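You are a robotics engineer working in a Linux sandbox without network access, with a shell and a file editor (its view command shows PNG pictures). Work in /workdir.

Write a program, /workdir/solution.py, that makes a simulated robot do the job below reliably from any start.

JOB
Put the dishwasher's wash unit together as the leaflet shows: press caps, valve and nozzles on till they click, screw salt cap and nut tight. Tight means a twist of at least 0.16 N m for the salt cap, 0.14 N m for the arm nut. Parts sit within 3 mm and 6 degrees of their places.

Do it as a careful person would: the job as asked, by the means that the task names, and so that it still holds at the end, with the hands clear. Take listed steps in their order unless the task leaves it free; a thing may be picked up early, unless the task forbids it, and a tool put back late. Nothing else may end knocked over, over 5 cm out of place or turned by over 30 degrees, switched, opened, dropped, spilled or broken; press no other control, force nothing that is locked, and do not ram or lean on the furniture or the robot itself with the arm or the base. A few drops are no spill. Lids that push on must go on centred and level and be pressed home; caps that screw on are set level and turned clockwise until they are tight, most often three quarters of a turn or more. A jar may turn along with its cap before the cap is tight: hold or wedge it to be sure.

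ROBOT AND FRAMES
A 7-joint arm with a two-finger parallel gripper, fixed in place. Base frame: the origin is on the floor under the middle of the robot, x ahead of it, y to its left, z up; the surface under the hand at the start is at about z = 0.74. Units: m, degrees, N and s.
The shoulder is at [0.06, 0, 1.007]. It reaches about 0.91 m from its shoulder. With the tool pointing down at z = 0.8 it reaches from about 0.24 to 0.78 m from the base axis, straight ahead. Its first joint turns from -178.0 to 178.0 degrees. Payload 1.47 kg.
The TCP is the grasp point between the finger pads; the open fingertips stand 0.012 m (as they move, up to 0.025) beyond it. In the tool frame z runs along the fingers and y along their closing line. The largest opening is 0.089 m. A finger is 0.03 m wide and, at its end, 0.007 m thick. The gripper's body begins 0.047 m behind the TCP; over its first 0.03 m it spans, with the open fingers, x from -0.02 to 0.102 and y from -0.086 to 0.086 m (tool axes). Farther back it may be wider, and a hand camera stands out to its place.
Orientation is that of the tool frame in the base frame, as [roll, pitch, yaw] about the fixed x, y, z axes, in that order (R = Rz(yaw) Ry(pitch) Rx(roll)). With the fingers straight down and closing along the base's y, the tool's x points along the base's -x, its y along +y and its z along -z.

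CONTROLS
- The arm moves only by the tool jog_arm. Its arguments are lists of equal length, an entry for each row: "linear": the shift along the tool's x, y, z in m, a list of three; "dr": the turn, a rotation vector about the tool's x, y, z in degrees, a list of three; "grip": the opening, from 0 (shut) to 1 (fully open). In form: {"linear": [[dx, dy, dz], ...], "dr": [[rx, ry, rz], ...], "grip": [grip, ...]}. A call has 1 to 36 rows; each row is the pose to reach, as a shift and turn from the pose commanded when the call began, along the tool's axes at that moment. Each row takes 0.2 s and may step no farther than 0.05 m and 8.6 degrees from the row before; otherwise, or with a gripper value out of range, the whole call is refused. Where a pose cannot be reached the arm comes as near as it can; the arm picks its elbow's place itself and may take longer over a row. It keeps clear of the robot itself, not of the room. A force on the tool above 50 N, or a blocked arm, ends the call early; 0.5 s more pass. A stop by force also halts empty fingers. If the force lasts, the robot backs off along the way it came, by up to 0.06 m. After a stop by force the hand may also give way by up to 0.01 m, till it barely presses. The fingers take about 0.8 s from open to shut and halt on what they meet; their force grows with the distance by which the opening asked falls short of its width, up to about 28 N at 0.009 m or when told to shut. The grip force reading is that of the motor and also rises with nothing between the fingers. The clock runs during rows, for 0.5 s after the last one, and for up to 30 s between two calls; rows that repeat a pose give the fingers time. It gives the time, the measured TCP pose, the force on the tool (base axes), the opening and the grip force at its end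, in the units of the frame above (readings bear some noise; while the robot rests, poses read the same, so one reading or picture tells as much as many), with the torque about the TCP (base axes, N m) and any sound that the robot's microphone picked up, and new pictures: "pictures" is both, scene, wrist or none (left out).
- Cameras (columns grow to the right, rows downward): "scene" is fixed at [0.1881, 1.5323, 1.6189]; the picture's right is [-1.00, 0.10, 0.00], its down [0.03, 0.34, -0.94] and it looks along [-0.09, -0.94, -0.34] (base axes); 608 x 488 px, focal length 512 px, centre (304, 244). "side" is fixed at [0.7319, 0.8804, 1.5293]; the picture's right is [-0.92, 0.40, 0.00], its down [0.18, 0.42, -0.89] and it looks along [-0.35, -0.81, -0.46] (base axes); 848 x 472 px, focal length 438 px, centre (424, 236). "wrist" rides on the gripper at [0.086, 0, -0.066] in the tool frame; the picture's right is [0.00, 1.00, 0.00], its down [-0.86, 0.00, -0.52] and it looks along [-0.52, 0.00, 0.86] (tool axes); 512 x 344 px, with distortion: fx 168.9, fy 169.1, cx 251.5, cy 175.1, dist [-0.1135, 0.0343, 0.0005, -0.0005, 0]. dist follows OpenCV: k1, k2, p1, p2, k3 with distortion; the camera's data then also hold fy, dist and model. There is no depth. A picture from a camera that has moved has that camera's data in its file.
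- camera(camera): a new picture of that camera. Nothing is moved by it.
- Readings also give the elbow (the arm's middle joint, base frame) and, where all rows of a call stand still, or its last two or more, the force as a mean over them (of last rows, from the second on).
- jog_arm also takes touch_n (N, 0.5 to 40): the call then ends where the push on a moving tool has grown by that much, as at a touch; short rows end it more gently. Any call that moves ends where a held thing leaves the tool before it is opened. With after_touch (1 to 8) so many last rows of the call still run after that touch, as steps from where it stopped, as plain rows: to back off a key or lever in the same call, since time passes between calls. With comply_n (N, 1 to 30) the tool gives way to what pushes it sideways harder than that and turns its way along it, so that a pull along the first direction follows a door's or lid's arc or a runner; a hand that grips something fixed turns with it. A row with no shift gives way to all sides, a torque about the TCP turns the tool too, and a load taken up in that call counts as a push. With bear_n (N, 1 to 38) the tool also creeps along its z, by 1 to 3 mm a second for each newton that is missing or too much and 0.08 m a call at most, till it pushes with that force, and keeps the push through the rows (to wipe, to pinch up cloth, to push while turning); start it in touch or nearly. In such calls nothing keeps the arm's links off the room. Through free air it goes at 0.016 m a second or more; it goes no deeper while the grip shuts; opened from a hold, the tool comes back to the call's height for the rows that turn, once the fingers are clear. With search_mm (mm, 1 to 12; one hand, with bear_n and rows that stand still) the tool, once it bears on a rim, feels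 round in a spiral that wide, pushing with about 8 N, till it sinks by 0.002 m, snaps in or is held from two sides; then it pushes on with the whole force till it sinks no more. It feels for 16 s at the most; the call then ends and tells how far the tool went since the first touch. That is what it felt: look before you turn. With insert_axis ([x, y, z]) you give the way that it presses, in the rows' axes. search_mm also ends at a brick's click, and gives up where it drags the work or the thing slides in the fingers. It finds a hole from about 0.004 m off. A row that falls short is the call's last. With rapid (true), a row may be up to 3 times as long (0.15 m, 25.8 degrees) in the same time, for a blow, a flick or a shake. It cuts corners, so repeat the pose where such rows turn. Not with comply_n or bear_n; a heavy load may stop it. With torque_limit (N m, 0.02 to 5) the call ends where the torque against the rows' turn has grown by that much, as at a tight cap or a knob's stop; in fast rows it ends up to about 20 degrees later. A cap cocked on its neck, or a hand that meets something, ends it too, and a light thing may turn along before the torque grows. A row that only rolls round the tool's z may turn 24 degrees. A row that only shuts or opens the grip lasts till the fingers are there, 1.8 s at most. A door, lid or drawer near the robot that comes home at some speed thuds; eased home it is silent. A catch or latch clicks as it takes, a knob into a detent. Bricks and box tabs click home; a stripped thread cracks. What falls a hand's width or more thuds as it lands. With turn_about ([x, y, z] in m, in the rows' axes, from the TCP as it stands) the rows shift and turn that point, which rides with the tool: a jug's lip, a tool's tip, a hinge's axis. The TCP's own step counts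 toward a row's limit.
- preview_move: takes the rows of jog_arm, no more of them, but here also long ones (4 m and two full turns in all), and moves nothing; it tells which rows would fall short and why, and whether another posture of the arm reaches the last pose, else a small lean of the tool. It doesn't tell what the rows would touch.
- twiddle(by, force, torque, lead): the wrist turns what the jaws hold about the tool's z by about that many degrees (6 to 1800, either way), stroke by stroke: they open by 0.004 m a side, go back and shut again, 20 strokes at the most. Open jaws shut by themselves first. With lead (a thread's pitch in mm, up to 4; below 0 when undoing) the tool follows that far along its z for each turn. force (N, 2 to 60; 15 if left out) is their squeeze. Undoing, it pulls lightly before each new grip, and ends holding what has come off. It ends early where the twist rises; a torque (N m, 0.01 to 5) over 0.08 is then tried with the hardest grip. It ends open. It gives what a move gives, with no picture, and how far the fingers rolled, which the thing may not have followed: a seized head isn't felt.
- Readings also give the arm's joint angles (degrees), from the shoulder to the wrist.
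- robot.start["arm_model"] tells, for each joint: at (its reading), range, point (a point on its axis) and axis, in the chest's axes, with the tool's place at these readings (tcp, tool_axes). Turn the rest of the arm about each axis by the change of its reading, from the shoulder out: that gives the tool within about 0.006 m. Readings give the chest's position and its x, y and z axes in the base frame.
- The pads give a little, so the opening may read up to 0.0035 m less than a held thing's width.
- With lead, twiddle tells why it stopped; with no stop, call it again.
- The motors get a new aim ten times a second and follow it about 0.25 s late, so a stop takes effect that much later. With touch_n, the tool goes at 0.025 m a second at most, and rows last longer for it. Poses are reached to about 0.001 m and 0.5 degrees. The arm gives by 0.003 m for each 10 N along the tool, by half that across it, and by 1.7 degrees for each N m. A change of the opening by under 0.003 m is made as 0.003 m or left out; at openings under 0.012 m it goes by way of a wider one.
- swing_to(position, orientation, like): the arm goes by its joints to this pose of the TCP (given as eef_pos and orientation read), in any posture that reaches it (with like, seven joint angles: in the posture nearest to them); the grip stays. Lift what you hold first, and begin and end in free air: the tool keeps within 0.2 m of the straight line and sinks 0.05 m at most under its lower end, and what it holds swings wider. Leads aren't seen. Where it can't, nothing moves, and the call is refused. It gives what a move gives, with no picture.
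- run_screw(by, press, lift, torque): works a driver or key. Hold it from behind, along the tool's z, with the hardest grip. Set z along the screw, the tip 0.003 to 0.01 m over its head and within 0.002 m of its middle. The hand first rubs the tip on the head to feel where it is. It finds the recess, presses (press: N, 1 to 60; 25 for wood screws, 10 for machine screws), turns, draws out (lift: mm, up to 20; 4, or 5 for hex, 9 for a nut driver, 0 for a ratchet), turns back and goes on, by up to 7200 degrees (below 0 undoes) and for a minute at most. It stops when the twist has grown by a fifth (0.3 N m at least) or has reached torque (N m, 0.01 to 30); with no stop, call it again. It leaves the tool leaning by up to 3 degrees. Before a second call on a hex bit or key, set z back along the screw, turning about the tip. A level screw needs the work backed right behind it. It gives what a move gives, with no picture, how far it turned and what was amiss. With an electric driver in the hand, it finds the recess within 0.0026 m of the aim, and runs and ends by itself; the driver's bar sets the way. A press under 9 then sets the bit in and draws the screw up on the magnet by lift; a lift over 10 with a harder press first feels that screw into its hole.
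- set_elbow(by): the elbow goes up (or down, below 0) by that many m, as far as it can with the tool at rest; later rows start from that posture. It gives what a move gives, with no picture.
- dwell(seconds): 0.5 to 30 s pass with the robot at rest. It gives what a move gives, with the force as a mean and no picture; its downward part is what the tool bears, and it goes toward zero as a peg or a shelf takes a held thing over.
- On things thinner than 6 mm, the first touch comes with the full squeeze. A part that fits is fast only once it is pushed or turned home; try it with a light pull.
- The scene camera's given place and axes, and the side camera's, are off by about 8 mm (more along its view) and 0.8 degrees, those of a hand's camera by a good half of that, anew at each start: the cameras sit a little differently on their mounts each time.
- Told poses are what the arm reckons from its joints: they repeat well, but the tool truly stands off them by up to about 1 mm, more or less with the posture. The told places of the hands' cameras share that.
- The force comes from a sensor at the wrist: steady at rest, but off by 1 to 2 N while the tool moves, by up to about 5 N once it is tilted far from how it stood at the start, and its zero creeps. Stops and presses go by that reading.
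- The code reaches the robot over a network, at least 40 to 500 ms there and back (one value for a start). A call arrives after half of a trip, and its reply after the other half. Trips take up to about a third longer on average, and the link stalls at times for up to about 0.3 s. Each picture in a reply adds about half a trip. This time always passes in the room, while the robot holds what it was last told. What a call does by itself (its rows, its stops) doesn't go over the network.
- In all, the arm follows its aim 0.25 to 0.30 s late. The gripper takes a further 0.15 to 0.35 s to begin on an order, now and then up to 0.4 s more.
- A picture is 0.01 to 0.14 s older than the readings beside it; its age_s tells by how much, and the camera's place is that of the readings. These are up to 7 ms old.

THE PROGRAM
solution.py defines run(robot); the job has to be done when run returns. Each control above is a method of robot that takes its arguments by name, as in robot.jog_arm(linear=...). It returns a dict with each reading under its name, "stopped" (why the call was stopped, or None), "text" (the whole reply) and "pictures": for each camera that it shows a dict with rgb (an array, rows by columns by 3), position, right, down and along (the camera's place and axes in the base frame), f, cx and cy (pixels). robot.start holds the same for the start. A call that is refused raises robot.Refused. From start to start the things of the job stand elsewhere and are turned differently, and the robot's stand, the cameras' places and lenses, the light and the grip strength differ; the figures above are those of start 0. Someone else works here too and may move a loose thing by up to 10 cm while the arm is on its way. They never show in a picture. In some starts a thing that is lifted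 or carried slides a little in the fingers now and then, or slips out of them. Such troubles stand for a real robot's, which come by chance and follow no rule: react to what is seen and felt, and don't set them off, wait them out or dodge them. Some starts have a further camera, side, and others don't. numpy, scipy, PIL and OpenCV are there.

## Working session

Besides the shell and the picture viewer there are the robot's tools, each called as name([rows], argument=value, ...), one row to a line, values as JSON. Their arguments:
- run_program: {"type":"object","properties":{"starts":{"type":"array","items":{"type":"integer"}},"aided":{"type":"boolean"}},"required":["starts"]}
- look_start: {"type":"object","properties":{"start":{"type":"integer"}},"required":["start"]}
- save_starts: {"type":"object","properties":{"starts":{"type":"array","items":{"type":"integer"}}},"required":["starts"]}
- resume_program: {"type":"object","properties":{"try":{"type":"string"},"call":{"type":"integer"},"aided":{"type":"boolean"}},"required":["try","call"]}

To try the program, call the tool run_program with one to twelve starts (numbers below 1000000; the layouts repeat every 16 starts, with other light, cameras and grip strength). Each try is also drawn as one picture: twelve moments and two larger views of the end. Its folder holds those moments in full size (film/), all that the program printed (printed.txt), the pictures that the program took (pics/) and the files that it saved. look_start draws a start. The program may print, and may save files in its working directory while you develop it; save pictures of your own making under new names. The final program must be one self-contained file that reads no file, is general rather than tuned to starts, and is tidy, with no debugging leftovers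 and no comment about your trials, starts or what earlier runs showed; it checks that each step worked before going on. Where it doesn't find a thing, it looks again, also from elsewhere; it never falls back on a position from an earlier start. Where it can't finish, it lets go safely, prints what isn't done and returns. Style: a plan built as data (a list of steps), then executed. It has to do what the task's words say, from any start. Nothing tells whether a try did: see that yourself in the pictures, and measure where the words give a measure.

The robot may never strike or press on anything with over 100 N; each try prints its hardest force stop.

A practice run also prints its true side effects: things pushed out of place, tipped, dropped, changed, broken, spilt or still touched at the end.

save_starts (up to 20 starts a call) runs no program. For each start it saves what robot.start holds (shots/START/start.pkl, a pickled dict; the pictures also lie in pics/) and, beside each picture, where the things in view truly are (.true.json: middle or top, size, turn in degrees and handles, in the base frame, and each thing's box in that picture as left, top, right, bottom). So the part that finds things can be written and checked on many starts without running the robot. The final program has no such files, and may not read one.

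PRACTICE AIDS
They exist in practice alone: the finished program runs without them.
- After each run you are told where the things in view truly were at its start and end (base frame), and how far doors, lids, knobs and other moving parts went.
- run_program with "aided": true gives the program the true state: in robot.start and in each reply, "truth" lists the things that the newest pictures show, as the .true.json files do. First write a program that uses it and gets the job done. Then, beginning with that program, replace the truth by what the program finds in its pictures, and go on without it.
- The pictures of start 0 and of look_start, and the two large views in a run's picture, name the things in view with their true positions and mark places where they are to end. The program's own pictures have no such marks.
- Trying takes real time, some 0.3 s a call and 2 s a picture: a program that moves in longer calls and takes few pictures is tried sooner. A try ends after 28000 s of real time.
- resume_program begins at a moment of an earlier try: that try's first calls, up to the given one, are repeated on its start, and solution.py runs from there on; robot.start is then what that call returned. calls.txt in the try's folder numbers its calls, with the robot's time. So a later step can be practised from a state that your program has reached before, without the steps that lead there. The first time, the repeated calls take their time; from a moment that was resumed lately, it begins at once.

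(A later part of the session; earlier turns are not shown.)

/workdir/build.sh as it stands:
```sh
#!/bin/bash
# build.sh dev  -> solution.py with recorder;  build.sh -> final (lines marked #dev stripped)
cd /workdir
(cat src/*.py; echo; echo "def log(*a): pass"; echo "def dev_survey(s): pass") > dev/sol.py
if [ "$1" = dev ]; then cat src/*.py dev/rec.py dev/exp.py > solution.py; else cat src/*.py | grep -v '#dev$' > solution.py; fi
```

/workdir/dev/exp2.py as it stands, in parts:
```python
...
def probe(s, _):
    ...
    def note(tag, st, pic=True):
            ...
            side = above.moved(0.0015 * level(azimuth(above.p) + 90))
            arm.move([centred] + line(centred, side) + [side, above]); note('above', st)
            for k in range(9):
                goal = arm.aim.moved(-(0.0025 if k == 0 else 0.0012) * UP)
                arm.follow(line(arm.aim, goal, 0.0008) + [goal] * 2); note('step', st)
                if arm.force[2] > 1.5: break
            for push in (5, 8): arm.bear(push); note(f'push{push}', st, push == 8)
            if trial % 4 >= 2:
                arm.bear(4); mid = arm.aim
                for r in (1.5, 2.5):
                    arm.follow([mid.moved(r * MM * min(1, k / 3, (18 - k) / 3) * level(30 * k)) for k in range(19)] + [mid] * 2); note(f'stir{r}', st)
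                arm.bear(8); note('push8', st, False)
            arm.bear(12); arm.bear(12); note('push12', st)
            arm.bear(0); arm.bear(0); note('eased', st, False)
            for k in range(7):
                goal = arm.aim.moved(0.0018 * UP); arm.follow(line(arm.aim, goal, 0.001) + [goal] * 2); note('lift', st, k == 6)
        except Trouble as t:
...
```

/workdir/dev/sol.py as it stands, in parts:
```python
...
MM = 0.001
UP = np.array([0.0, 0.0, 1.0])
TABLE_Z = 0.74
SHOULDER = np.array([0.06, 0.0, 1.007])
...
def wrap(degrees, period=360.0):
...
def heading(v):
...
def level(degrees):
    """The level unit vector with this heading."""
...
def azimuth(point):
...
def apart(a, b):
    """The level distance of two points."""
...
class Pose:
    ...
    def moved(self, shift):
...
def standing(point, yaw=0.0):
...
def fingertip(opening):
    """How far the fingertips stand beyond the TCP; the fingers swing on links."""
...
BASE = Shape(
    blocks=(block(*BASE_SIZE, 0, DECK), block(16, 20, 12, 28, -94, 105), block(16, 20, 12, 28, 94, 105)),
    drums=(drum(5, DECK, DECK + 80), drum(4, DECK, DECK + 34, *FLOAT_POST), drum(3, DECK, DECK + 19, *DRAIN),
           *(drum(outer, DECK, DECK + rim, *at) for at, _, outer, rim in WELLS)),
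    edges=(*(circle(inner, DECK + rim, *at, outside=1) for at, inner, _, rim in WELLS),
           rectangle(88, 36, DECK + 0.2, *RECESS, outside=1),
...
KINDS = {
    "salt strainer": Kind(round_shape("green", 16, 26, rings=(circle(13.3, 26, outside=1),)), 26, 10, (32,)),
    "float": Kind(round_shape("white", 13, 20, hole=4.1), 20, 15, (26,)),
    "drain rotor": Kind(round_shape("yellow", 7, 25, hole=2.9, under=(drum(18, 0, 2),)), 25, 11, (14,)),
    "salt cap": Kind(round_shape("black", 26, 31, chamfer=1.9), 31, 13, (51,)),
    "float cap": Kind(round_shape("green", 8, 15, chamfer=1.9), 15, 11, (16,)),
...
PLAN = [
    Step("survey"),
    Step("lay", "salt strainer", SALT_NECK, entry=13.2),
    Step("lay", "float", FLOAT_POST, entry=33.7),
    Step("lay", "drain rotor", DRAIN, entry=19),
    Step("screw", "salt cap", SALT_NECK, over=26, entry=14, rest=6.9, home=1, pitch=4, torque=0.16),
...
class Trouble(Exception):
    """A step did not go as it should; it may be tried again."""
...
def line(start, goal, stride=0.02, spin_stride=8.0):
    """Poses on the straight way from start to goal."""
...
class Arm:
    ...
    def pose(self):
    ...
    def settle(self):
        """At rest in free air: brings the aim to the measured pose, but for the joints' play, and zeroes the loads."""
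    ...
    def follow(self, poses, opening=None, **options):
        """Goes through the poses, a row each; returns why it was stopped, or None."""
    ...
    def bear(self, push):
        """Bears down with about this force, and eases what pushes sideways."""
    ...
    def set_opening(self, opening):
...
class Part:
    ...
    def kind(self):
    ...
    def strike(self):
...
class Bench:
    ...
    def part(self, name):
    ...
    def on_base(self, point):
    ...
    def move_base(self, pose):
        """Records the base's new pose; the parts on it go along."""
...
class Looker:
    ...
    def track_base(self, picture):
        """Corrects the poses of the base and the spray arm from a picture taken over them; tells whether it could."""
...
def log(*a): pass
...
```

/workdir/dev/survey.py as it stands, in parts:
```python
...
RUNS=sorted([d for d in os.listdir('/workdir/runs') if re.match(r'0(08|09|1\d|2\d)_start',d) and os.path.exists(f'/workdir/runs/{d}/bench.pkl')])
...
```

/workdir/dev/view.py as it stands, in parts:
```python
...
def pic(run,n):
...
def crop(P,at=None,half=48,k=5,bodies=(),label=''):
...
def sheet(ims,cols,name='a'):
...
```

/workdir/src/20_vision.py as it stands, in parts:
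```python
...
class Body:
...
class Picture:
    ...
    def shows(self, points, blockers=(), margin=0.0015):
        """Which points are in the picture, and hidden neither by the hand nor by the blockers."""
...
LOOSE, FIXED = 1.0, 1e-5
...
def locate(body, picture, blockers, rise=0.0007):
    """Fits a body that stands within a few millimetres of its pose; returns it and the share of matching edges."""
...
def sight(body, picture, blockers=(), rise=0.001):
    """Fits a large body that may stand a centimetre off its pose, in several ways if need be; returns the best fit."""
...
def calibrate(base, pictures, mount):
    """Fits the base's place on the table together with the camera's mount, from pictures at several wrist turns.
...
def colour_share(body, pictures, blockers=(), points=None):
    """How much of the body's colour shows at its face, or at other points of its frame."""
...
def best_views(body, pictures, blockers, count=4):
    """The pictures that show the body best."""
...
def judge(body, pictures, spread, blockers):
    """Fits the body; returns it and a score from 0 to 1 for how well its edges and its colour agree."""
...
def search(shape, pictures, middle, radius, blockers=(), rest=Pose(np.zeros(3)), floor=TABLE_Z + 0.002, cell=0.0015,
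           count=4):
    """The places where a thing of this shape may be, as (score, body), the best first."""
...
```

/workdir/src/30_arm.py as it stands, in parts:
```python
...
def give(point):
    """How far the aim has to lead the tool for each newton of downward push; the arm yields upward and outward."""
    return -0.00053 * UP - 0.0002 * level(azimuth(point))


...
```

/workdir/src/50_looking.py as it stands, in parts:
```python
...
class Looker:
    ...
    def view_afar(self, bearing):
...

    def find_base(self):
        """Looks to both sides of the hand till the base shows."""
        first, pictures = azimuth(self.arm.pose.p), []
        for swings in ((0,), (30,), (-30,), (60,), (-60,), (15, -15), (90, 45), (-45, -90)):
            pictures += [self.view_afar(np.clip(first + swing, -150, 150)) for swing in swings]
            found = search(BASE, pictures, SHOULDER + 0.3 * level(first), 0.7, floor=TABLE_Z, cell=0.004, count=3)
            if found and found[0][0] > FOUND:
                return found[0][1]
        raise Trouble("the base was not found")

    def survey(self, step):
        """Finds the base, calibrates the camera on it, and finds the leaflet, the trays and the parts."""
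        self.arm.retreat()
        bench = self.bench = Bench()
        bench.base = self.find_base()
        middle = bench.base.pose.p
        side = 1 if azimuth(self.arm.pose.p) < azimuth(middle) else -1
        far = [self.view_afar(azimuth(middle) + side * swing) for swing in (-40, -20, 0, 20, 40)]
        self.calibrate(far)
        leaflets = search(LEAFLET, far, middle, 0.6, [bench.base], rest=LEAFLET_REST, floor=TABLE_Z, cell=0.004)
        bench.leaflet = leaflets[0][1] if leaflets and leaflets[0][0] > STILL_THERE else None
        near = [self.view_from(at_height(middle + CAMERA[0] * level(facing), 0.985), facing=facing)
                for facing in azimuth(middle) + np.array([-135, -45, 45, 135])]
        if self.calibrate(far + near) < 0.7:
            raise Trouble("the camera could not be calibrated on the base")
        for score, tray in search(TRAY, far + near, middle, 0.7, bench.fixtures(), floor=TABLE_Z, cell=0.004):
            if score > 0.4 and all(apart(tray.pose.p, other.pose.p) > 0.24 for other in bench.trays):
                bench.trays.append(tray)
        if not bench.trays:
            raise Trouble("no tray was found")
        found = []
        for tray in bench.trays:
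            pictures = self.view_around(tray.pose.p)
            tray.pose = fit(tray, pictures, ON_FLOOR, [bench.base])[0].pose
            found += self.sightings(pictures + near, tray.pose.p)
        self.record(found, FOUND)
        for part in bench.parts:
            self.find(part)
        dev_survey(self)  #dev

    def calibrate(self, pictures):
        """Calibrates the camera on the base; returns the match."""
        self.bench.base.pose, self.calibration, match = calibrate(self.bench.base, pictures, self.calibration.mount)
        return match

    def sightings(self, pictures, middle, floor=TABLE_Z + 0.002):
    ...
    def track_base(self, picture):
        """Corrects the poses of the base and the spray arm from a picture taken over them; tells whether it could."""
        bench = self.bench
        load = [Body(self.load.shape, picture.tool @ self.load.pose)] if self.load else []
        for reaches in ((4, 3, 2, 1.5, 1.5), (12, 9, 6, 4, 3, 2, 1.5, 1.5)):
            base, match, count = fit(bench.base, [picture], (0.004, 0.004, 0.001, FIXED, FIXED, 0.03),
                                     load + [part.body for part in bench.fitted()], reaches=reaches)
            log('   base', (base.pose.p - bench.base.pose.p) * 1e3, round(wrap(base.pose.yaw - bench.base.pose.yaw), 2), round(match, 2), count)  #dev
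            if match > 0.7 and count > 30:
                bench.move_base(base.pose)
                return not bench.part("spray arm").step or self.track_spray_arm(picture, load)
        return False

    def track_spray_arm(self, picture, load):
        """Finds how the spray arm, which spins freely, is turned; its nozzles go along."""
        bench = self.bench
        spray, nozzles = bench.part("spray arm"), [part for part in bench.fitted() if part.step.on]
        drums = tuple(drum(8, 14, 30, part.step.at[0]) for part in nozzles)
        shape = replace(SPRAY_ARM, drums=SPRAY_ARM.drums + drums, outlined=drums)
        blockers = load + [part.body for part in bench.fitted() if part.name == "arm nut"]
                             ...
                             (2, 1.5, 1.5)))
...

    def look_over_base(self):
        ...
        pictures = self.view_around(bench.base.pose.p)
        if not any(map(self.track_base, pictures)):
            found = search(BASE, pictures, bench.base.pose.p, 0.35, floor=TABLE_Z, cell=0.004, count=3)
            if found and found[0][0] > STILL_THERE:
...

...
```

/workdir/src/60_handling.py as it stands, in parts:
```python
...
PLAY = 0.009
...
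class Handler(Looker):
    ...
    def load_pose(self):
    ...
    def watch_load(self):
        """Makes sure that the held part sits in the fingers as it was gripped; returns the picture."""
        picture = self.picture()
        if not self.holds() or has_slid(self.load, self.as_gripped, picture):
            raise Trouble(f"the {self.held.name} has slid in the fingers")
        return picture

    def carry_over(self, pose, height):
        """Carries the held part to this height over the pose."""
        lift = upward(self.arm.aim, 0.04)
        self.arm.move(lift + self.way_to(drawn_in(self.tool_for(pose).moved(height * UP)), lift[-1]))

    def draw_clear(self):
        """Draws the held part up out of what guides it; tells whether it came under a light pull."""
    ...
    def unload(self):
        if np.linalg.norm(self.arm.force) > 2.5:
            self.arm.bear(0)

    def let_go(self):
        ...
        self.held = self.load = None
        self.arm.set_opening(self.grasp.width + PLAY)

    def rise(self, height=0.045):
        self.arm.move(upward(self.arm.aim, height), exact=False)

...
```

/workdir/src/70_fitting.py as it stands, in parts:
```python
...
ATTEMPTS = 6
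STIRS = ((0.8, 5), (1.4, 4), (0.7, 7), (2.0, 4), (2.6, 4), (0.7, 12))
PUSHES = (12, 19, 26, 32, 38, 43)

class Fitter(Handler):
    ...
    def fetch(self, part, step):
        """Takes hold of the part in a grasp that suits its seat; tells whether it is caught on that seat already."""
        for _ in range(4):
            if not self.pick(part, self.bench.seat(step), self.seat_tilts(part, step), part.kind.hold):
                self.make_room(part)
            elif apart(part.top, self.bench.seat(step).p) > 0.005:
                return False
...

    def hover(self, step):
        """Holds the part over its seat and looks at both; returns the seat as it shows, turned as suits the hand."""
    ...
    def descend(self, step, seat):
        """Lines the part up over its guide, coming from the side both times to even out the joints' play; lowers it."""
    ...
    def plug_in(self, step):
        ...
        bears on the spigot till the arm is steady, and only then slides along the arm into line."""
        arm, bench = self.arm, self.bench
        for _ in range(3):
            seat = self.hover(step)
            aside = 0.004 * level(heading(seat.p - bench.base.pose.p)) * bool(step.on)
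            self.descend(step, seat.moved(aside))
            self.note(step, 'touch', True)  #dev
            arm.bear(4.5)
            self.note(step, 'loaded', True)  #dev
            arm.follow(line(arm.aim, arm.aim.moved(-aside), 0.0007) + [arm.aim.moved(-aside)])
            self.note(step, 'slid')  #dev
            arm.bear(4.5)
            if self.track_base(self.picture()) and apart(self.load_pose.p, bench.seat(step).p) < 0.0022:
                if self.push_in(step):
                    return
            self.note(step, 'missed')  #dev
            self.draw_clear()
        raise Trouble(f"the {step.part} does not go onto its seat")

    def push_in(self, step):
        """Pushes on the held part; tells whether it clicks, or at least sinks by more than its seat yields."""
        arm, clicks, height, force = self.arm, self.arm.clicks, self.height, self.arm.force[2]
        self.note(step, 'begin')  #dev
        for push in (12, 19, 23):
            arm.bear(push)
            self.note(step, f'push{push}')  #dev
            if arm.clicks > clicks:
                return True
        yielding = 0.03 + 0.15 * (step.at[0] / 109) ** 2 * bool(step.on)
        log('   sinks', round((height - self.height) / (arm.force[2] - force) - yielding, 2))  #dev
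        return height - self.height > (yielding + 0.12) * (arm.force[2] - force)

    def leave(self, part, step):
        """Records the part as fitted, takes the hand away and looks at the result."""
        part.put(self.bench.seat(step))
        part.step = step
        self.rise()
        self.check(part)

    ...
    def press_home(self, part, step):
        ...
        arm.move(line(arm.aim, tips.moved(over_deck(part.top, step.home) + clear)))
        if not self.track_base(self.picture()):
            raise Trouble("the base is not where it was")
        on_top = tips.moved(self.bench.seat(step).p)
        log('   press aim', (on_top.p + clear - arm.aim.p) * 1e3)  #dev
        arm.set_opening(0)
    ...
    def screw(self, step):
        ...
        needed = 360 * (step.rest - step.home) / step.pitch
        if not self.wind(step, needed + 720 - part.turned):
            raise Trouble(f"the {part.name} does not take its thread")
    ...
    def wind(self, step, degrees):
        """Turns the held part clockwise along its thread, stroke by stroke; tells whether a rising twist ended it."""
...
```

```bash
cd /workdir && python3 - <<'E'
p='src/50_looking.py'
s=open(p).read()
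old=s[s.index("    def find_base(self):"):s.index("    def survey(self, step):")]
new='''    def find_base(self):
        """Looks to both sides of the hand till the base shows."""
        first, pictures = azimuth(self.arm.pose.p), []
        for swings in ((0,), (30,), (-30,), (60,), (-60,), (15, -15), (90, 45), (-45, -90)):
            pictures += [self.view_afar(np.clip(first + swing, -150, 150)) for swing in swings]
            base, match = search_base(pictures, SHOULDER + 0.3 * level(first), 0.7)
            log('   find base', round(match, 2))  #dev
            if match > 0.8:
                return base
        raise Trouble("the base was not found")

'''
s=s.replace(old,new)
s=s.replace('''        if self.calibrate(far + near) < 0.7:''','''        if self.calibrate(far + near) < 0.8:''')
s=s.replace('''        self.bench.base.pose, self.calibration, match = calibrate(self.bench.base, pictures, self.calibration.mount)
''','''        self.bench.base.pose, self.calibration, match = calibrate(self.bench.base, pictures, self.calibration.mount)
        log('   calibrated', round(match, 2))  #dev
''')
old=s[s.index("        for reaches in ((4, 3, 2, 1.5, 1.5), (12, 9"):s.index("    def track_spray_arm(")]
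new='''        others = [part.body for part in bench.parts
                  if part.body and part is not self.held and bench.on_base(part.body.pose.p)]
        base, match, count = sight(bench.base, picture, load + others)
        log('   base', (base.pose.p - bench.base.pose.p) * 1e3, round(wrap(base.pose.yaw - bench.base.pose.yaw), 2), round(match, 2), count)  #dev
        if match < 0.7 or count < 30:
            return False
        bench.move_base(base.pose)
        return not bench.part("spray arm").step or self.track_spray_arm(picture, load)

'''
s=s.replace(old,new)
old=s[s.index("            found = search(BASE, pictures, bench.base.pose.p"):s.index("            if not any(map(self.track_base, pictures)):\n                raise")]
new='''            pose = search_base(pictures, bench.base.pose.p, 0.35)[0].pose
            if apart(pose.p, bench.base.pose.p) < 0.15:
                bench.move_base(standing(pose.p, bench.base.pose.yaw + wrap(pose.yaw - bench.base.pose.yaw, 180)))
'''
s=s.replace(old,new)
open(p,'w').write(s)

p='src/20_vision.py'
s=open(p).read()
s+='''

def search_base(pictures, middle, radius):
    """The likeliest place of the base, whose ends look much alike, and the share of its edges that match there."""
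    found = [(Body(BASE, Pose(middle)), 0, 0)]
    for _, base in search(BASE, pictures, middle, radius, floor=TABLE_Z, cell=0.004, count=3)[:2]:
        picture = best_views(base, pictures, ())[0]
        found += [sight(Body(BASE, base.pose @ standing((0, 0, 0), yaw)), picture, rise=0.01) for yaw in (0, 180)]
    return max(found, key=lambda entry: entry[1] * (entry[2] > 100))[:2]
'''
open(p,'w').write(s)
E
./build.sh dev; cd dev; cat > t37.py <<'E'
# judge of the released nozzle in the picture before pressing
from survey import *
num=lambda s:[float(x) for x in re.findall(r'-?\d+\.?\d*',s)]
for run in [r for r in RUNS if r.startswith('011')]:
    L=open(f'/workdir/runs/{run}/log.txt').read().split('\n');h='';n=0
    for i,l in enumerate(L):
        if l.startswith('====='): h=l
        if l.endswith('picture'): n=int(l.split()[0][1:])
        if l.startswith('   press aim'):
            name=' '.join(h.split()[3:5]);k=KINDS[name];met=[m for m in L[i:i+8] if 'top met' in m]
            P=pic(run,n);aim=np.array(num(l))*1e-3
            st=[s for s in PLAN if s.part==name][0]
            axes=P.tool.R
            tips=0.013*axes[:,0]*(axes[2,0]>0.03)-fingertip(0)*axes[:,2]+k.top*MM*UP
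            seat=P.tool.p+aim-tips-(st.rest-st.home+6)*MM*UP
            b=Body(k.shape,standing(seat+(st.rest-st.home)*MM*UP*0.7))
            b1,s1=judge(b,[P],(0.001,0.001,0.002,FIXED,FIXED,0.03),[])
            b2,m2=locate(b,P,[],rise=0.002)
            print(run[4:],n,name,met and num(met[0])[2],'judge %.2f'%s1,((b1.pose.p-seat)*1e3).round(1),'loc %.2f %.2f'%(m2,colour_share(b2,[P])),((b2.pose.p-seat)*1e3).round(1))
E
python3 t37.py | grep -v "float cap\|drain cover" | cut -c1-120; python3 t37.py | grep  "float cap\|drain cover" | cut -c1-120
```

```text
start17 299 check valve 6.31 judge 0.61 [-0.3 -0.3  7.1] loc 0.68 0.71 [-2.5 -3.6  4.4]
start17 691 blue nozzle 6.01 judge 0.90 [ 0.2 -0.4  6.1] loc 0.97 0.92 [ 0.1 -0.5  5.9]
start17 1100 orange nozzle 3.01 judge 0.93 [0.  0.4 6.4] loc 0.96 0.94 [0.1 0.6 6.6]
start18 260 check valve 5.81 judge 0.66 [-0.1 -0.4  6.5] loc 0.81 0.82 [-2.  -2.   4.9]
start18 470 blue nozzle 6.31 judge 0.91 [-0.4 -0.7  6.3] loc 0.96 0.94 [-0.7 -1.1  5.7]
start18 506 blue nozzle -2.49 judge 0.00 [ 0.2 -0.   5.2] loc 0.18 0.00 [ 3.2 -0.4  7. ]
start18 597 blue nozzle [] judge 0.00 [0.3 0.7 5.2] loc 0.34 0.00 [-3.6  0.1  7.2]
start19 265 check valve 5.81 judge 0.71 [-0.9 -0.2  3.3] loc 0.91 0.84 [-0.2 -3.   6.5]
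start19 444 blue nozzle [] judge 0.00 [0.3 0.3 7.3] loc 0.15 0.00 [3.4 4.1 6.2]
start19 492 blue nozzle 6.01 judge 0.56 [-0.6  0.3  5.6] loc 0.88 0.41 [-0.7  0.6  5.9]
start19 527 blue nozzle 5.81 judge 0.92 [-0.1 -0.   5.7] loc 0.94 0.93 [-0.1  0.1  5.5]
start19 561 blue nozzle 4.61 judge 0.52 [0.2 0.  6.4] loc 0.89 0.34 [ 0.3 -0.   6.3]
start19 706 orange nozzle 3.31 judge 0.35 [ 0.3 -0.6  5.5] loc 0.87 0.16 [ 0.4 -0.9  5.2]
start19 741 orange nozzle 3.61 judge 0.90 [-0.4  0.6  6.6] loc 0.96 0.88 [-0.5  0.8  6.3]
start21 228 check valve 6.31 judge 0.52 [-0.3 -1.3  7.1] loc 0.75 0.65 [-3.5  0.6  4.4]
start21 445 blue nozzle 6.61 judge 0.94 [-0.1 -0.5  6.5] loc 0.93 0.96 [-0.  -0.6  6.7]
start21 480 blue nozzle 5.51 judge 0.88 [0.1 0.1 5.2] loc 0.93 0.93 [0.1 0.1 5.2]
start21 515 blue nozzle 5.21 judge 0.89 [ 0.1 -0.4  6.3] loc 0.90 0.98 [ 0.2 -0.5  6.5]
start22 219 check valve 3.51 judge 0.89 [0.1 0.2 4.8] loc 0.96 0.85 [0.2 0.2 5. ]
start22 403 blue nozzle 4.81 judge 0.73 [-0.6 -0.2  5.9] loc 0.92 0.59 [-1.1 -0.4  6.6]
start22 488 blue nozzle 3.71 judge 0.88 [0.6 0.3 6.1] loc 0.90 0.97 [0.9 0.3 6.4]
start22 523 orange nozzle -2.39 judge 0.00 [0.3 0.  5.6] loc 0.28 0.00 [-0.8  3.4  4.4]
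start22 653 orange nozzle 1.71 judge 0.75 [ 0.2 -0.3  5.9] loc 0.82 0.78 [ 0.4 -0.2  5.7]
start23 376 check valve 4.51 judge 0.83 [-0.2 -0.5  3.9] loc 0.91 0.83 [-0.3 -0.5  3.8]
start23 615 blue nozzle -2.09 judge 0.50 [ 0.3 -0.1  5.5] loc 0.49 0.99 [ 0.8 -0.1  5.3]
start23 952 blue nozzle 4.61 judge 0.86 [ 0.1 -0.3  5.8] loc 0.92 0.89 [ 0.1 -0.4  5.8]
start23 987 orange nozzle 3.11 judge 0.89 [-0.2  0.1  6.1] loc 0.93 0.91 [-0.1  0.2  6.1]
start23 1022 orange nozzle 3.51 judge 0.88 [ 0.2 -0.6  5.7] loc 0.92 0.92 [ 0.2 -0.8  5.5]
start24 239 check valve 4.41 judge 0.65 [ 0.3 -0.4  4. ] loc 0.83 0.64 [ 0.3 -0.4  3.9]
start24 453 blue nozzle 5.51 judge 0.92 [0.5 0.1 5.5] loc 0.96 0.95 [0.7 0.3 5.9]
start24 488 blue nozzle 5.21 judge 0.88 [-1.2 -0.3  5.9] loc 0.92 0.87 [-1.4 -0.8  6.4]
start24 523 blue nozzle 4.31 judge 0.87 [0.6 0.3 6.6] loc 0.90 0.93 [0.9 0.5 7.1]
start24 595 orange nozzle 3.31 judge 0.92 [0.2 0.4 8.1] loc 0.92 0.97 [0.1 0.4 8.1]
start24 631 orange nozzle 2.71 judge 0.89 [-0.  -0.4  6.3] loc 0.92 0.95 [-0.1 -0.7  6.7]
start29 208 check valve 5.31 judge 0.89 [-0.5 -0.8  3.8] loc 0.96 0.84 [-0.8 -1.1  3.3]
start29 401 blue nozzle 5.81 judge 0.89 [0.1 0.3 5.2] loc 0.94 0.90 [0.1 0.2 5.2]
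start29 506 blue nozzle 6.01 judge 0.78 [-0.5 -0.1  5.5] loc 0.86 0.83 [-0.5 -0.1  5.6]
start29 541 blue nozzle -3.69 judge 0.36 [0.3 0.8 4.4] loc 0.44 0.94 [-2.8 -2.9  4.9]
start29 666 blue nozzle 5.71 judge 0.35 [0.4 0.5 4.5] loc 0.44 0.84 [0.4 0.9 7.1]
start30 439 blue nozzle 5.91 judge 0.82 [ 0.4 -0.1  5.6] loc 0.87 0.86 [ 0.5 -0.2  5.8]
start30 473 blue nozzle 5.71 judge 0.85 [-0.1 -0.3  5.6] loc 0.90 0.88 [-0.1 -0.3  5.6]
start30 507 blue nozzle 4.51 judge 0.82 [-0.5  0.5  6. ] loc 0.86 0.89 [-0.7  0.7  5.7]
start30 541 blue nozzle 4.61 judge 0.87 [-0.1 -0.   5.8] loc 0.93 0.87 [-0.2  0.   5.9]
start30 576 orange nozzle 3.01 judge 0.83 [-0.4  0.   5.7] loc 0.90 0.88 [-0.5  0.1  5.6]
start31 393 blue nozzle 6.11 judge 0.59 [-0.2 -0.3  5.1] loc 0.87 0.47 [-0.3 -0.3  5.3]
start32 397 blue nozzle -1.99 judge 0.30 [ 0.  -0.1  5. ] loc 0.49 0.99 [3.9 0.2 3.2]
start32 764 blue nozzle 6.01 judge 0.83 [0.2 0.4 5.9] loc 0.83 0.94 [0.3 0.8 5.4]
start32 812 blue nozzle 4.41 judge 0.79 [ 0.6 -0.2  5.2] loc 0.82 0.94 [ 0.7 -0.4  5. ]
start32 847 blue nozzle 4.51 judge 0.85 [0.2 0.1 6. ] loc 0.89 0.94 [0.2 0.2 5.9]
start32 882 orange nozzle 3.41 judge 0.87 [ 0.3 -0.8  6.1] loc 0.93 0.88 [ 0.3 -1.3  5.5]
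start32 917 orange nozzle 3.31 judge 0.83 [-0.4 -0.3  7. ] loc 0.89 0.87 [-0.4 -0.5  7.2]
start17 211 float cap 1.81 judge 0.88 [ 0.3 -0.1  2.8] loc 0.85 0.99 [ 0.2 -0.2  2.7]
start17 239 drain cover 1.81 judge 0.98 [ 0.2 -0.5  0.7] loc 0.98 1.00 [ 0.2 -0.5  0.7]
start18 170 float cap 2.11 judge 0.87 [-0.  -0.   2.2] loc 0.87 1.00 [-0.2 -0.1  2. ]
start18 199 drain cover 1.81 judge 0.94 [-0.1  0.2  0.6] loc 0.97 0.96 [-0.1  0.2  0.6]
start19 188 float cap 2.11 judge 0.84 [-0.6 -0.6  1. ] loc 0.89 0.87 [-1.2 -1.4 -0. ]
start19 211 drain cover 1.81 judge 0.87 [ 0.8 -0.3  1. ] loc 0.95 0.82 [ 0.8 -0.3  1. ]
start20 153 float cap 1.91 judge 0.78 [0.5 0.4 2.7] loc 0.77 0.98 [0.6 0.6 3. ]
start21 150 float cap 2.61 judge 0.84 [-0.6 -0.5  2. ] loc 0.89 0.90 [-1.3 -1.   1.1]
start21 174 drain cover 2.31 judge 0.82 [ 0.1 -0.2  0.8] loc 0.95 0.74 [ 0.1 -0.2  0.8]
start22 146 float cap 1.11 judge 0.88 [0.1 0.3 1.9] loc 0.89 0.98 [0.1 0.3 1.9]
start22 170 drain cover 0.61 judge 0.97 [ 0.1 -0.1 -0.2] loc 0.98 0.99 [ 0.1 -0.1 -0.2]
start23 183 float cap 1.81 judge 0.91 [-0.2  0.3  1.7] loc 0.92 0.97 [-0.2  0.3  1.8]
start23 314 drain cover 1.71 judge 0.81 [0.5 0.5 0.7] loc 0.91 0.77 [0.5 0.6 0.7]
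start24 165 float cap 1.51 judge 0.87 [-0.8 -0.6  0.7] loc 0.87 0.96 [-1.2 -1.1 -0.1]
start24 190 drain cover 1.31 judge 0.95 [-0.   0.5  0.9] loc 0.95 1.00 [-0.   0.5  0.9]
start29 137 float cap 2.11 judge 0.83 [-0.3 -0.6  1. ] loc 0.83 0.99 [-0.6 -0.9  0.6]
start29 160 drain cover 1.91 judge 0.93 [ 0.5 -0.1  0.5] loc 0.95 0.96 [ 0.5 -0.1  0.5]
start30 155 float cap 1.71 judge 0.88 [-0.1 -0.2  1.3] loc 0.93 0.98 [-0.5 -0.5  0.8]
start30 179 drain cover 1.61 judge 0.92 [0.1 0.5 0.5] loc 0.95 0.95 [0.1 0.5 0.5]
start31 137 float cap 1.91 judge 0.79 [-0.4 -0.   2.4] loc 0.79 0.96 [-0.6 -0.2  2.1]
start31 163 drain cover 1.91 judge 0.95 [0.4 0.4 0.8] loc 0.97 1.00 [0.3 0.4 0.7]
start32 151 float cap 1.81 judge 0.72 [-0.3 -0.   1.1] loc 0.75 0.86 [-0.6  0.1  0.7]
start32 175 drain cover 1.81 judge 0.53 [-0.1 -0.2  0.9] loc 0.90 0.33 [-0.1 -0.2  0.9]
```

```bash
cd /workdir/dev && python3 - <<'E'
from view import *
S=[('011_start23',615),('011_start32',397),('011_start29',541),('011_start18',506),('011_start18',597),('011_start22',523),('011_start19',444),('011_start19',492)]
sheet([crop(pic(r,n),half=70,k=3,label=f'{r[-2:]} {n}') for r,n in S],4)
E
```

```text
(no output)
```

View /workdir/pics/a.png

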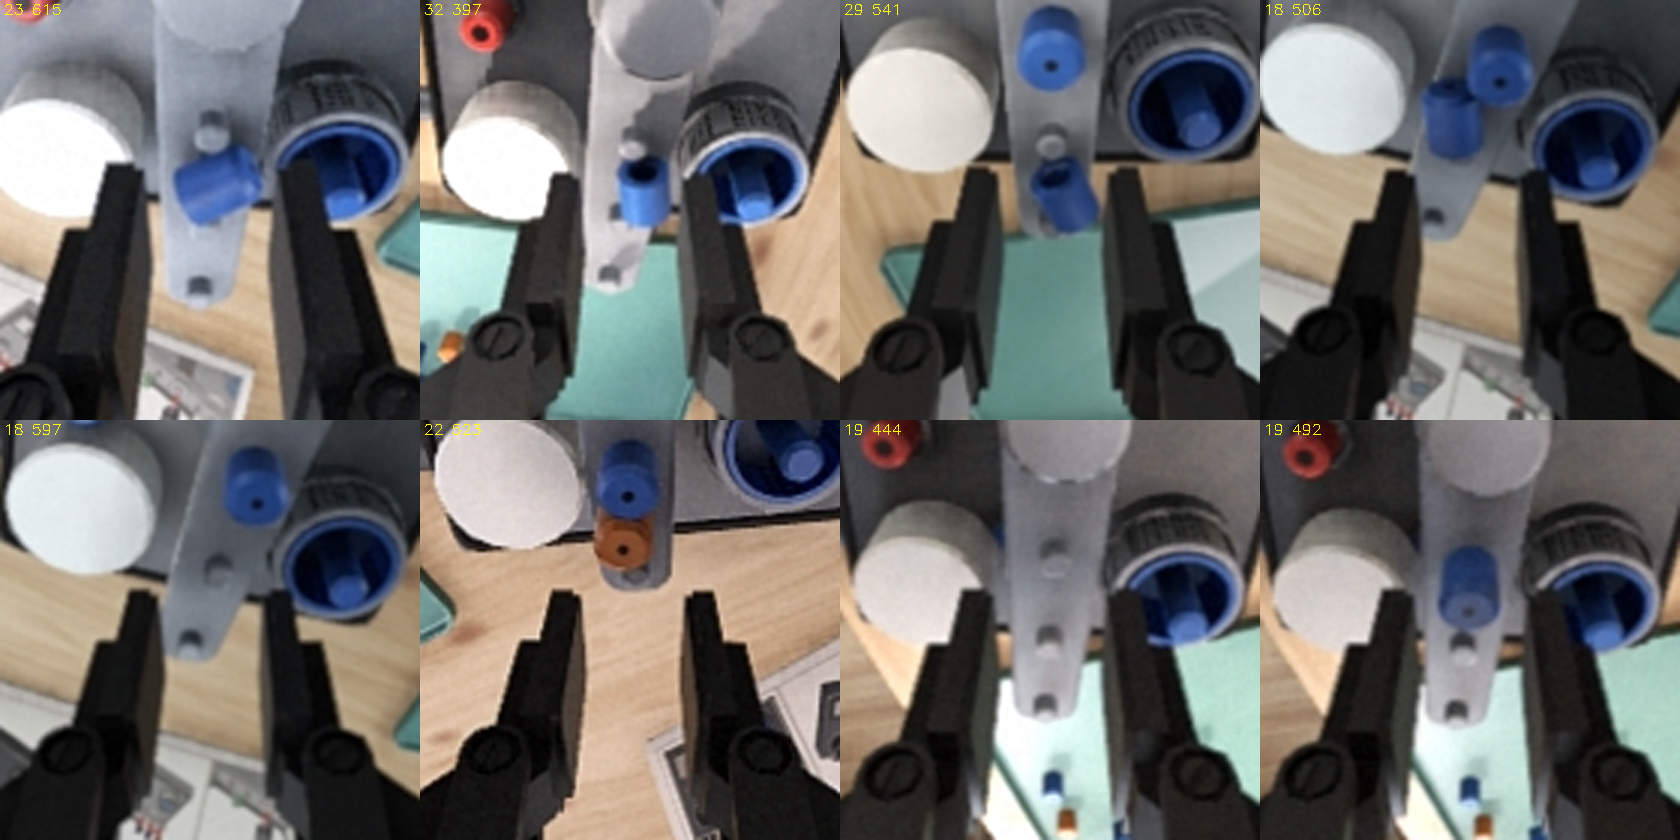

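```bash
cd /workdir && python3 - <<'E'
p='src/70_fitting.py'
s=open(p).read()
old=s[s.index("        arm, bench = self.arm, self.bench\n        for _ in range(3):\n            seat = self.hover(step)"):s.index("    def leave(self")]
new='''        arm, bench = self.arm, self.bench
        for _ in range(3):
            seat = self.hover(step)
            outward = level(heading(seat.p - bench.base.pose.p)) * bool(step.on)
            self.descend(step, seat.moved(0.004 * outward))
            arm.bear(4.5)
            self.note(step, 'loaded')  #dev
            for _ in range(3):
                aside = (self.load_pose.p - seat.p) @ outward
                if aside > 0.0011:
                    goal = arm.aim.moved(-(aside + 0.0003) * outward)
                    arm.follow(line(arm.aim, goal, 0.0007) + [goal])
                    self.note(step, 'slid')  #dev
            arm.bear(4.5)
            if self.track_base(self.picture()) and apart(self.load_pose.p, bench.seat(step).p) < 0.003:
                if self.push_in(step):
                    return
            self.note(step, 'missed')  #dev
            self.draw_clear()
        raise Trouble(f"the {step.part} does not go onto its seat")

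    def push_in(self, step):
        """Pushes on the held part by degrees; tells whether it has sunk into its fit by more than the seat yields."""
        arm, clicks, height, force = self.arm, self.arm.clicks, self.height, self.arm.force[2]
        yielding = 0.03 + 0.15 * (step.at[0] / 109) ** 2 * bool(step.on)
        self.note(step, 'begin')  #dev
        for _ in range(8):
            arm.bear(arm.force[2] + (9 if arm.force[2] < 7 else 6))
            sunk = height - self.height - yielding * (arm.force[2] - force)
            self.note(step, f'push({sunk:.1f})')  #dev
            if arm.clicks > clicks or sunk > 4.2:
                return True
            if arm.force[2] > 24 or arm.force[2] > 9 and sunk < 0.55:
                break
        return sunk > 2

'''
s=s.replace(old,new)
old=s[s.index("        if not self.track_base(self.picture()):\n            raise Trouble(\"the base is not where it was\")\n        on_top"):s.index("        log('   press aim'")]
new='''        picture = self.picture()
        if not self.track_base(picture):
            raise Trouble("the base is not where it was")
        seat = self.bench.seat(step)
        entered = Body(part.kind.shape, seat.moved(0.7 * (step.rest - step.home) * MM * UP))
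        log('   entered', round(locate(entered, picture, (), rise=0.002)[1], 2))  #dev
        if locate(entered, picture, (), rise=0.002)[1] < 0.58:
            part.strike()
            raise Trouble(f"the {part.name} has come off its seat")
        on_top = tips.moved(seat.p)
'''
s=s.replace(old,new)
s=s.replace('''        arm.bear(0)
        if arm.clicks == clicks and not at_home:''','''        arm.bear(0)
        if arm.clicks == clicks and not at_home:''')
s=s.replace('''        if not self.wind(step, needed + 720 - part.turned):''','''        if not self.wind(step, needed + 720 - part.turned):''')
open(p,'w').write(s)

p='src/60_handling.py'
s=open(p).read()
s=s.replace('''        if np.linalg.norm(self.arm.force) > 2.5:
            self.arm.bear(0)
''','''        for _ in range(4):
            if abs(self.arm.force[2]) > 1.5 or np.linalg.norm(self.arm.force) > 2.5:
                self.arm.bear(0)
''')
s=s.replace('''        self.arm.set_opening(self.grasp.width + PLAY)

    def rise(''','''        self.arm.set_opening(self.grasp.width + PLAY)
        self.arm.settle()

    def rise(''')
open(p,'w').write(s)
E
grep -n "press the blue nozzle" -A75 runs/011_start23/log.txt | sed -n 1,82p | cut -c1-210 | sed -n 28,82p
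```

```text
907-   base [-0.05  0.02 -0.02] -0.01 1.0 68
908-   arm [-0.31  0.08  0.85] yaw 1.02 lean 1.1 0.53 55 6
909-   X loaded e [ 2.99 -0.74] d 0.6 F [ 0.27 -0.36] 2.9
910-  #606 t1233 jog_arm 7  p[484.6, 456.0, 882.8] F[0.6, 1.4, 3.1] Tz-0.02 w16.0/27 j3,7 -32,138
911-   X slid e [ 0.18 -0.29] d 1.0 F [ 1.6  -0.46] 3.0
912-  #607 t1235 jog_arm 3  p[484.6, 455.9, 882.8] F[0.4, 1.4, 3.2] Tz-0.01 w16.0/27 j3,7 -32,138
913-  #608 picture
914-   base [-0.2   0.07 -0.07] 0.0 0.99 70
915-   arm [-0.6   0.23  1.11] yaw -0.3 lean 0.3 0.46 63 6
916-   X begin e [-0.19  0.65] d 1.0 F [ 1.51 -0.33] 3.2
917-  #609 t1237 jog_arm 5  p[484.3, 455.7, 881.7] F[1.4, 3.4, 7.9] Tz-0.01 w16.0/28 j3,7 -32,138
918-   X push12 e [-0.27  0.84] d 2.1 F [ 3.8  -0.72] 7.6
919-  #610 t1239 jog_arm 6  p[484.2, 455.7, 880.8] F[0.7, 2.8, 13.7] Tz-0.03 w16.0/28 j3,7 -32,138
920-   X push19 e [-0.13  0.85] d 3.0 F [ 2.91 -0.08] 13.7
921-  #611 t1240 jog_arm 5  p[484.2, 455.7, 879.9] F[1.5, 2.8, 18.3] Tz-0.01 w15.6/28 j3,7 -32,138
922-   X push23 e [0.03 0.76] d 3.9 F [ 3.31 -0.89] 18.3
923-   sinks 0.14
924-  #612 t1243 jog_arm 8  p[484.6, 455.9, 880.3] F[0.2, 1.6, 9.0] Tz-0.03 w15.6/28 j3,7 -32,138
925-  #613 t1245 jog_arm 1  p[484.4, 455.9, 882.5] F[-0.3, -0.2, 0.0] Tz-0.02 w24.7/0 j3,7 -32,138
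926-  #614 t1246 jog_arm 3  p[484.2, 455.2, 902.3] F[0.1, -0.3, 0.3] Tz-0.02 w24.7/0 j3,7 -32,139
927-  #615 picture
928-   base [-0.15  0.05 -0.19] 0.01 0.99 74
929-   arm [-0.04  0.26  0.56] yaw 0.84 lean 0.6 0.59 148 6
930-   press aim [-0.19  0.3  -0.13]
931-  #616 t1248 jog_arm 1  p[484.0, 455.3, 902.1] F[0.1, 0.0, 0.3] Tz-0.01 w0.0/23 j3,7 -32,139
932-  #617 t1249 jog_arm 2  p[484.0, 455.3, 902.1] F[0.0, -0.2, 0.2] Tz-0.02 w0.0/23 j3,7 -32,139
933-  #618 t1253 jog_arm 15 {'touch_n': 3} p[484.8, 456.7, 885.8] F[-0.1, -0.3, 1.5] Tz-0.02 w0.0/23 j3,7 -32,139 stopped in row 14: the force on the tool changed by as much as was asked; the commanded pose now
934-   top met [ 0.58  0.94 -2.09]
935-  #619 t1255 jog_arm 6  p[484.5, 456.2, 885.0] F[0.7, 0.8, 6.3] Tz-0.01 w0.0/22 j3,7 -32,138
936-   press 12 F [0.76 0.95 6.14] at [ 0.28  0.44 -2.89]
937-  #620 t1257 jog_arm 6  p[483.6, 456.3, 884.2] F[2.0, 2.3, 12.4] Tz0.01 w0.0/22 j3,7 -32,138
938-   press 19 F [ 1.85  2.23 12.37] at [-0.62  0.54 -3.69]
939-  #621 t1259 jog_arm 6  p[483.5, 456.1, 883.6] F[1.1, 2.6, 21.0] Tz-0.01 w0.0/22 j3,7 -32,138
940-   press 26 F [ 1.17  2.9  20.68] at [-0.72  0.34 -4.29]
941-  #622 t1260 jog_arm 6  p[483.5, 456.1, 883.1] F[0.5, 3.0, 26.8] Tz-0.03 w0.0/22 j3,7 -32,138
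942-   press 32 F [ 0.51  3.13 26.66] at [-0.72  0.34 -4.79]
943-  #623 t1262 jog_arm 6  p[483.4, 456.7, 882.4] F[1.1, 2.5, 34.0] Tz0.00 w0.0/22 j3,7 -32,138
944-   press 38 F [ 1.02  2.67 33.79] at [-0.82  0.94 -5.49]
945-  #624 t1264 jog_arm 5  p[483.5, 456.6, 882.1] F[-0.1, 1.6, 39.1] Tz-0.03 w0.0/22 j3,7 -32,138
946-   press 43 F [-0.08  1.81 39.01] at [-0.72  0.84 -5.79]
947-  #625 t1268 jog_arm 14  p[483.7, 456.9, 883.8] F[0.2, 0.5, 17.2] Tz0.00 w0.0/22 j3,7 -31,138
948-  #626 t1269 jog_arm 5  p[480.9, 453.5, 914.3] F[-0.1, -0.1, 0.4] Tz-0.02 w0.0/23 j3,7 -32,140
949-  #627 picture
950-   base [ 0.09 -0.25 -0.17] 0.03 1.0 81
951-   arm [-0.2   0.21  1.25] yaw 3.44 lean 1.5 0.7 92 1
952-   check [-0.02  0.58  0.  ] -0.0 0.0
953-  #628 t1273 jog_arm 13  p[402.7, 489.0, 917.9] F[-0.2, -0.2, 0.7] Tz-0.01 w0.0/23 j3,7 -16,73
954-  #629 picture
955-   base [ 0.33 -0.01  0.12] -0.03 1.0 79
--
1360:===== press the blue nozzle (45, 0)
1361-  #878 t1698 jog_arm 6  p[591.8, 43.5, 806.3] F[0.2, -0.1, 0.0] Tz-0.01 w24.7/0 j3,7 2,1
1362-  #879 picture
1363-   nadir [-0.21  0.48 -0.01] 1.0 0.99
1364-  #880 t1700 jog_arm 6  p[678.4, 50.3, 823.2] F[-0.3, 0.2, -0.1] Tz-0.02 w24.7/0 j3,7 2,1
```

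```bash
cd /workdir/dev && python3 - <<'E'
import re,glob,numpy as np
num=lambda s:[float(x) for x in re.findall(r'-?\d+\.?\d*',s)]
D=[]
for f in sorted(glob.glob('/workdir/runs/011_start*/log.txt')):
    prev=None;P=None;heard=False;h=''
    for l in open(f):
        if l.startswith('====='): h=l
        if ' p[' in l: Pp=P;P=np.array(num(l[l.index(' p['):])[:3]);heard='heard' in l or 'stopped' in l
        if l.startswith('   top met'): prev=None
        if l.startswith('   press ') and 'aim' not in l:
            v=num(l);F=np.array(v[1:4])
            if prev is not None and not heard:
                rad=(P[:2]-[60,0]);r=np.linalg.norm(rad);rad/=r
                cmd=(v[0]-prev[2])*0.53;dz=Pp[2]-P[2]
                cr=-(v[0]-prev[2])*0.2+0.15*(prev[:2]@rad)
                D.append((r,(cmd-dz)/(F[2]-prev[2]),(cr-(P-Pp)[:2]@rad)/(F[2]-prev[2]),((F-prev)[:2]@rad)/(F[2]-prev[2])))
            prev=F
D=np.array(D)
for a in range(300,800,50):
    m=(D[:,0]>=a)&(D[:,0]<a+50)
    if m.any(): print(a,m.sum(),np.median(D[m],0).round(2),np.percentile(D[m,1],[10,90]).round(2))
E
```

```text
300 3 [ 3.4456e+02  6.3000e-01 -2.8000e-01  1.0000e-02] [0.59 0.66]
350 3 [ 3.7523e+02  5.1000e-01 -2.5000e-01  1.0000e-02] [0.49 0.7 ]
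400 17 [ 4.36e+02  5.90e-01 -2.50e-01 -1.00e-02] [0.57 0.71]
450 37 [ 4.8366e+02  7.0000e-01 -2.7000e-01 -2.0000e-02] [0.58 0.8 ]
500 18 [ 5.1204e+02  7.1000e-01 -2.7000e-01 -2.0000e-02] [0.62 0.77]
550 28 [ 5.8441e+02  8.0000e-01 -2.7000e-01 -0.0000e+00] [0.7  0.92]
600 12 [ 6.2269e+02  8.9000e-01 -2.9000e-01  0.0000e+00] [0.75 0.96]
650 12 [ 6.631e+02  9.000e-01 -2.900e-01  8.000e-02] [0.85 1.  ]
```

```bash
cd /workdir && python3 - <<'E'
p='src/30_arm.py'
s=open(p).read()
s=s.replace('''    return -0.00053 * UP - 0.0002 * level(azimuth(point))''','''    return -(0.00028 + 0.0014 * apart(point, SHOULDER) ** 2) * UP - 0.00024 * level(azimuth(point))''')
open(p,'w').write(s)
p='src/70_fitting.py'
s=open(p).read()
s=s.replace("PUSHES = (12, 19, 26, 32, 38, 43)","PUSHES = (11, 17, 23, 29, 35, 41)")
s=s.replace("arm.bear(4.5)","arm.bear(4)")
s=s.replace("(9 if arm.force[2] < 7 else 6)","(8 if arm.force[2] < 6 else 5)")
s=s.replace("STIRS = ((0.8, 5), (1.4, 4), (0.7, 7), (2.0, 4), (2.6, 4), (0.7, 12))","STIRS = ((0.8, 4), (1.4, 3.5), (0.7, 6), (2.0, 3.5), (2.6, 3.5), (0.7, 10))")
open(p,'w').write(s)
p='src/60_handling.py'
s=open(p).read()
s=s.replace("                self.arm.bear(0)\n","                self.arm.bear(0.1 * self.arm.force[2])\n")
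open(p,'w').write(s)
E
./build.sh dev; cat dev/t34.py; cd dev; python3 t34.py | tail -20; grep -n "press the blue nozzle (45" -A40 ../runs/011_start31/log.txt | cut -c1-190 | head -60
```

```text
from survey import *
names=[s.part for s in PLAN if s.at]
seen={}
for run in RUNS:
    d=pickle.load(open(f'/workdir/runs/{run}/bench.pkl','rb'));b=bench_of(run);out=[]
    for n,p in zip(names,d['parts']):
        if not p or KINDS[n].shape.period: continue
        r=max(x[0] for x in KINDS[n].shape.drums)*1e3
        for t in b.trays:
            q=abs(t.pose.local(p[0])[:2])*1e3-np.array(TRAY_SIZE)/2
            dist=np.linalg.norm(np.maximum(q,0))+min(q.max(),0)
            if -r-6<dist<r+3: out.append(f'{n} r{r:.0f} d{dist:.1f} z{p[0][2]*1e3:.0f}')
    seen.setdefault(int(run.split('start')[1])%16,[]).append((run,out))
for k in sorted(seen):
    for run,out in seen[k]: 
        if out: print(k,run,out)
print(sorted(seen))
5 011_start21 ['feed tower r15 d15.4 z740']
9 008_start9 ['feed tower r15 d16.8 z740', 'blue nozzle r8 d8.6 z740']
9 009_start9 ['feed tower r15 d16.5 z740', 'blue nozzle r8 d8.5 z740']
15 009_start15 ['blue nozzle r8 d-0.5 z744']
15 010_start15 ['blue nozzle r8 d-0.4 z744']
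15 011_start31 ['blue nozzle r8 d0.3 z744']
[0, 1, 2, 3, 4, 5, 6, 7, 8, 9, 10, 11, 12, 13, 14, 15]
661:===== press the blue nozzle (45, 0)
662-  #404 t866 jog_arm 6  p[439.4, 363.5, 1119.5] F[-0.5, 0.3, 0.4] Tz-0.03 w0.0/23 j3,7 80,-132
663-  #405 t869 swing_t 0 {'position': [0.35, 0.28, 1.12], 'orientation': [180.0, 0.0, 43.77], 'like': [43.77, 0.0, 0.0, 100.0, 0.0, 80.0, 0.0]} p[349.0, 276.4, 1120.1] F[-0.4, 0.0, 0.5] Tz-
664-  #406 t874 jog_arm 19  p[437.0, -12.8, 805.6] F[-0.2, -0.1, 0.6] Tz-0.01 w0.0/22 j3,7 -27,-18
665-  #407 picture
666-   nadir [ 0.38  0.28 -0.36] 0.96 0.96
667-  #408 t876 jog_arm 6  p[520.1, 11.3, 823.9] F[-0.2, -0.2, 0.5] Tz-0.01 w24.7/0 j3,7 -24,-20
668-  #409 t878 jog_arm 8 {'touch_n': 6} p[519.5, 10.6, 794.0] F[-0.3, 0.0, 0.5] Tz-0.01 w24.7/0 j3,7 -25,-24
669-  #410 picture
670-   hover [-0.89 -0.46 -0.56] 0.97
671-  #411 t880 jog_arm 6 {'touch_n': 4} p[520.4, 11.3, 772.9] F[-0.3, -0.1, 0.7] Tz-0.02 w24.7/0 j3,7 -24,-25
672-  #412 t881 jog_arm 1  p[520.4, 11.2, 773.1] F[-0.3, -0.1, 0.7] Tz-0.02 w16.0/28 j3,7 -24,-25
673-   in hand [-0.16  0.07 29.1 ] roll 15 tilt 0
674-  #413 picture
675-  #414 t886 jog_arm 18  p[356.2, 335.3, 895.1] F[-0.3, 0.0, 0.6] Tz-0.02 w16.0/28 j3,7 -1,30
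676-  #415 picture
677-   slid 0.0 0.78 0.78
678-   base [-0.    0.23  0.13] -0.01 1.0 82
679-   arm [-0.15 -0.07 -0.07] yaw -0.56 lean 0.1 0.53 111 6
680-  #416 t888 jog_arm 5  p[352.7, 333.3, 886.1] F[-0.2, 0.2, 0.7] Tz-0.02 w16.0/28 j3,7 -1,30
681-   over [0.89 0.43] 77.0
682-  #417 t891 jog_arm 17 {'touch_n': 3} p[352.2, 333.1, 883.3] F[-0.3, -0.1, 1.5] Tz-0.02 w16.0/28 j3,7 -1,30 stopped in row 11: the force on the tool changed by as much as was asked; the 
683-   down [0.39 0.23] 74.2 F [-0.1 -0.3  0.8]
684-  #418 picture
685-   base [ 0.05 -0.1  -0.06] -0.02 1.0 82
686-   arm [-0.   -0.16  0.97] yaw -0.57 lean 0.3 0.52 80 6
687-   X touch e [ 3.41 -0.09] d -0.0 F [0.2  0.25] 0.8
688-  #419 t892 jog_arm 4  p[351.9, 332.6, 882.9] F[-0.6, 0.0, 3.9] Tz-0.02 w16.0/28 j3,7 -1,30
689-  #420 picture
690-   base [ 0.24 -0.03  0.14] 0.01 1.0 82
691-   arm [ 0.09 -0.01  1.13] yaw -0.21 lean 0.3 0.56 82 6
692-   X loaded e [ 3.94 -0.3 ] d 0.4 F [0.49 0.05] 3.2
693-  #421 t895 jog_arm 7  p[355.6, 333.6, 882.1] F[-0.3, 0.4, 3.5] Tz-0.02 w16.0/28 j3,7 -1,30
694-   X slid e [0.18 0.02] d 1.2 F [ 0.02 -0.22] 2.8
695-  #422 t896 jog_arm 3  p[355.6, 333.3, 881.7] F[0.0, 0.5, 4.3] Tz-0.03 w16.0/28 j3,7 -1,30
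696-  #423 picture
697-   base [-0.19  0.   -0.03] 0.01 1.0 82
698-   arm [0.11 0.12 1.29] yaw -0.1 lean 0.3 0.56 78 6
699-   X begin e [-0.02  0.12] d 1.6 F [-0.21 -0.26] 3.5
700-  #424 t898 jog_arm 5  p[355.3, 333.4, 880.6] F[1.1, 0.2, 8.7] Tz-0.03 w16.0/27 j3,7 -1,30
701-   X push12 e [ 0.07 -0.13] d 2.7 F [-1.13  0.38] 7.8
```

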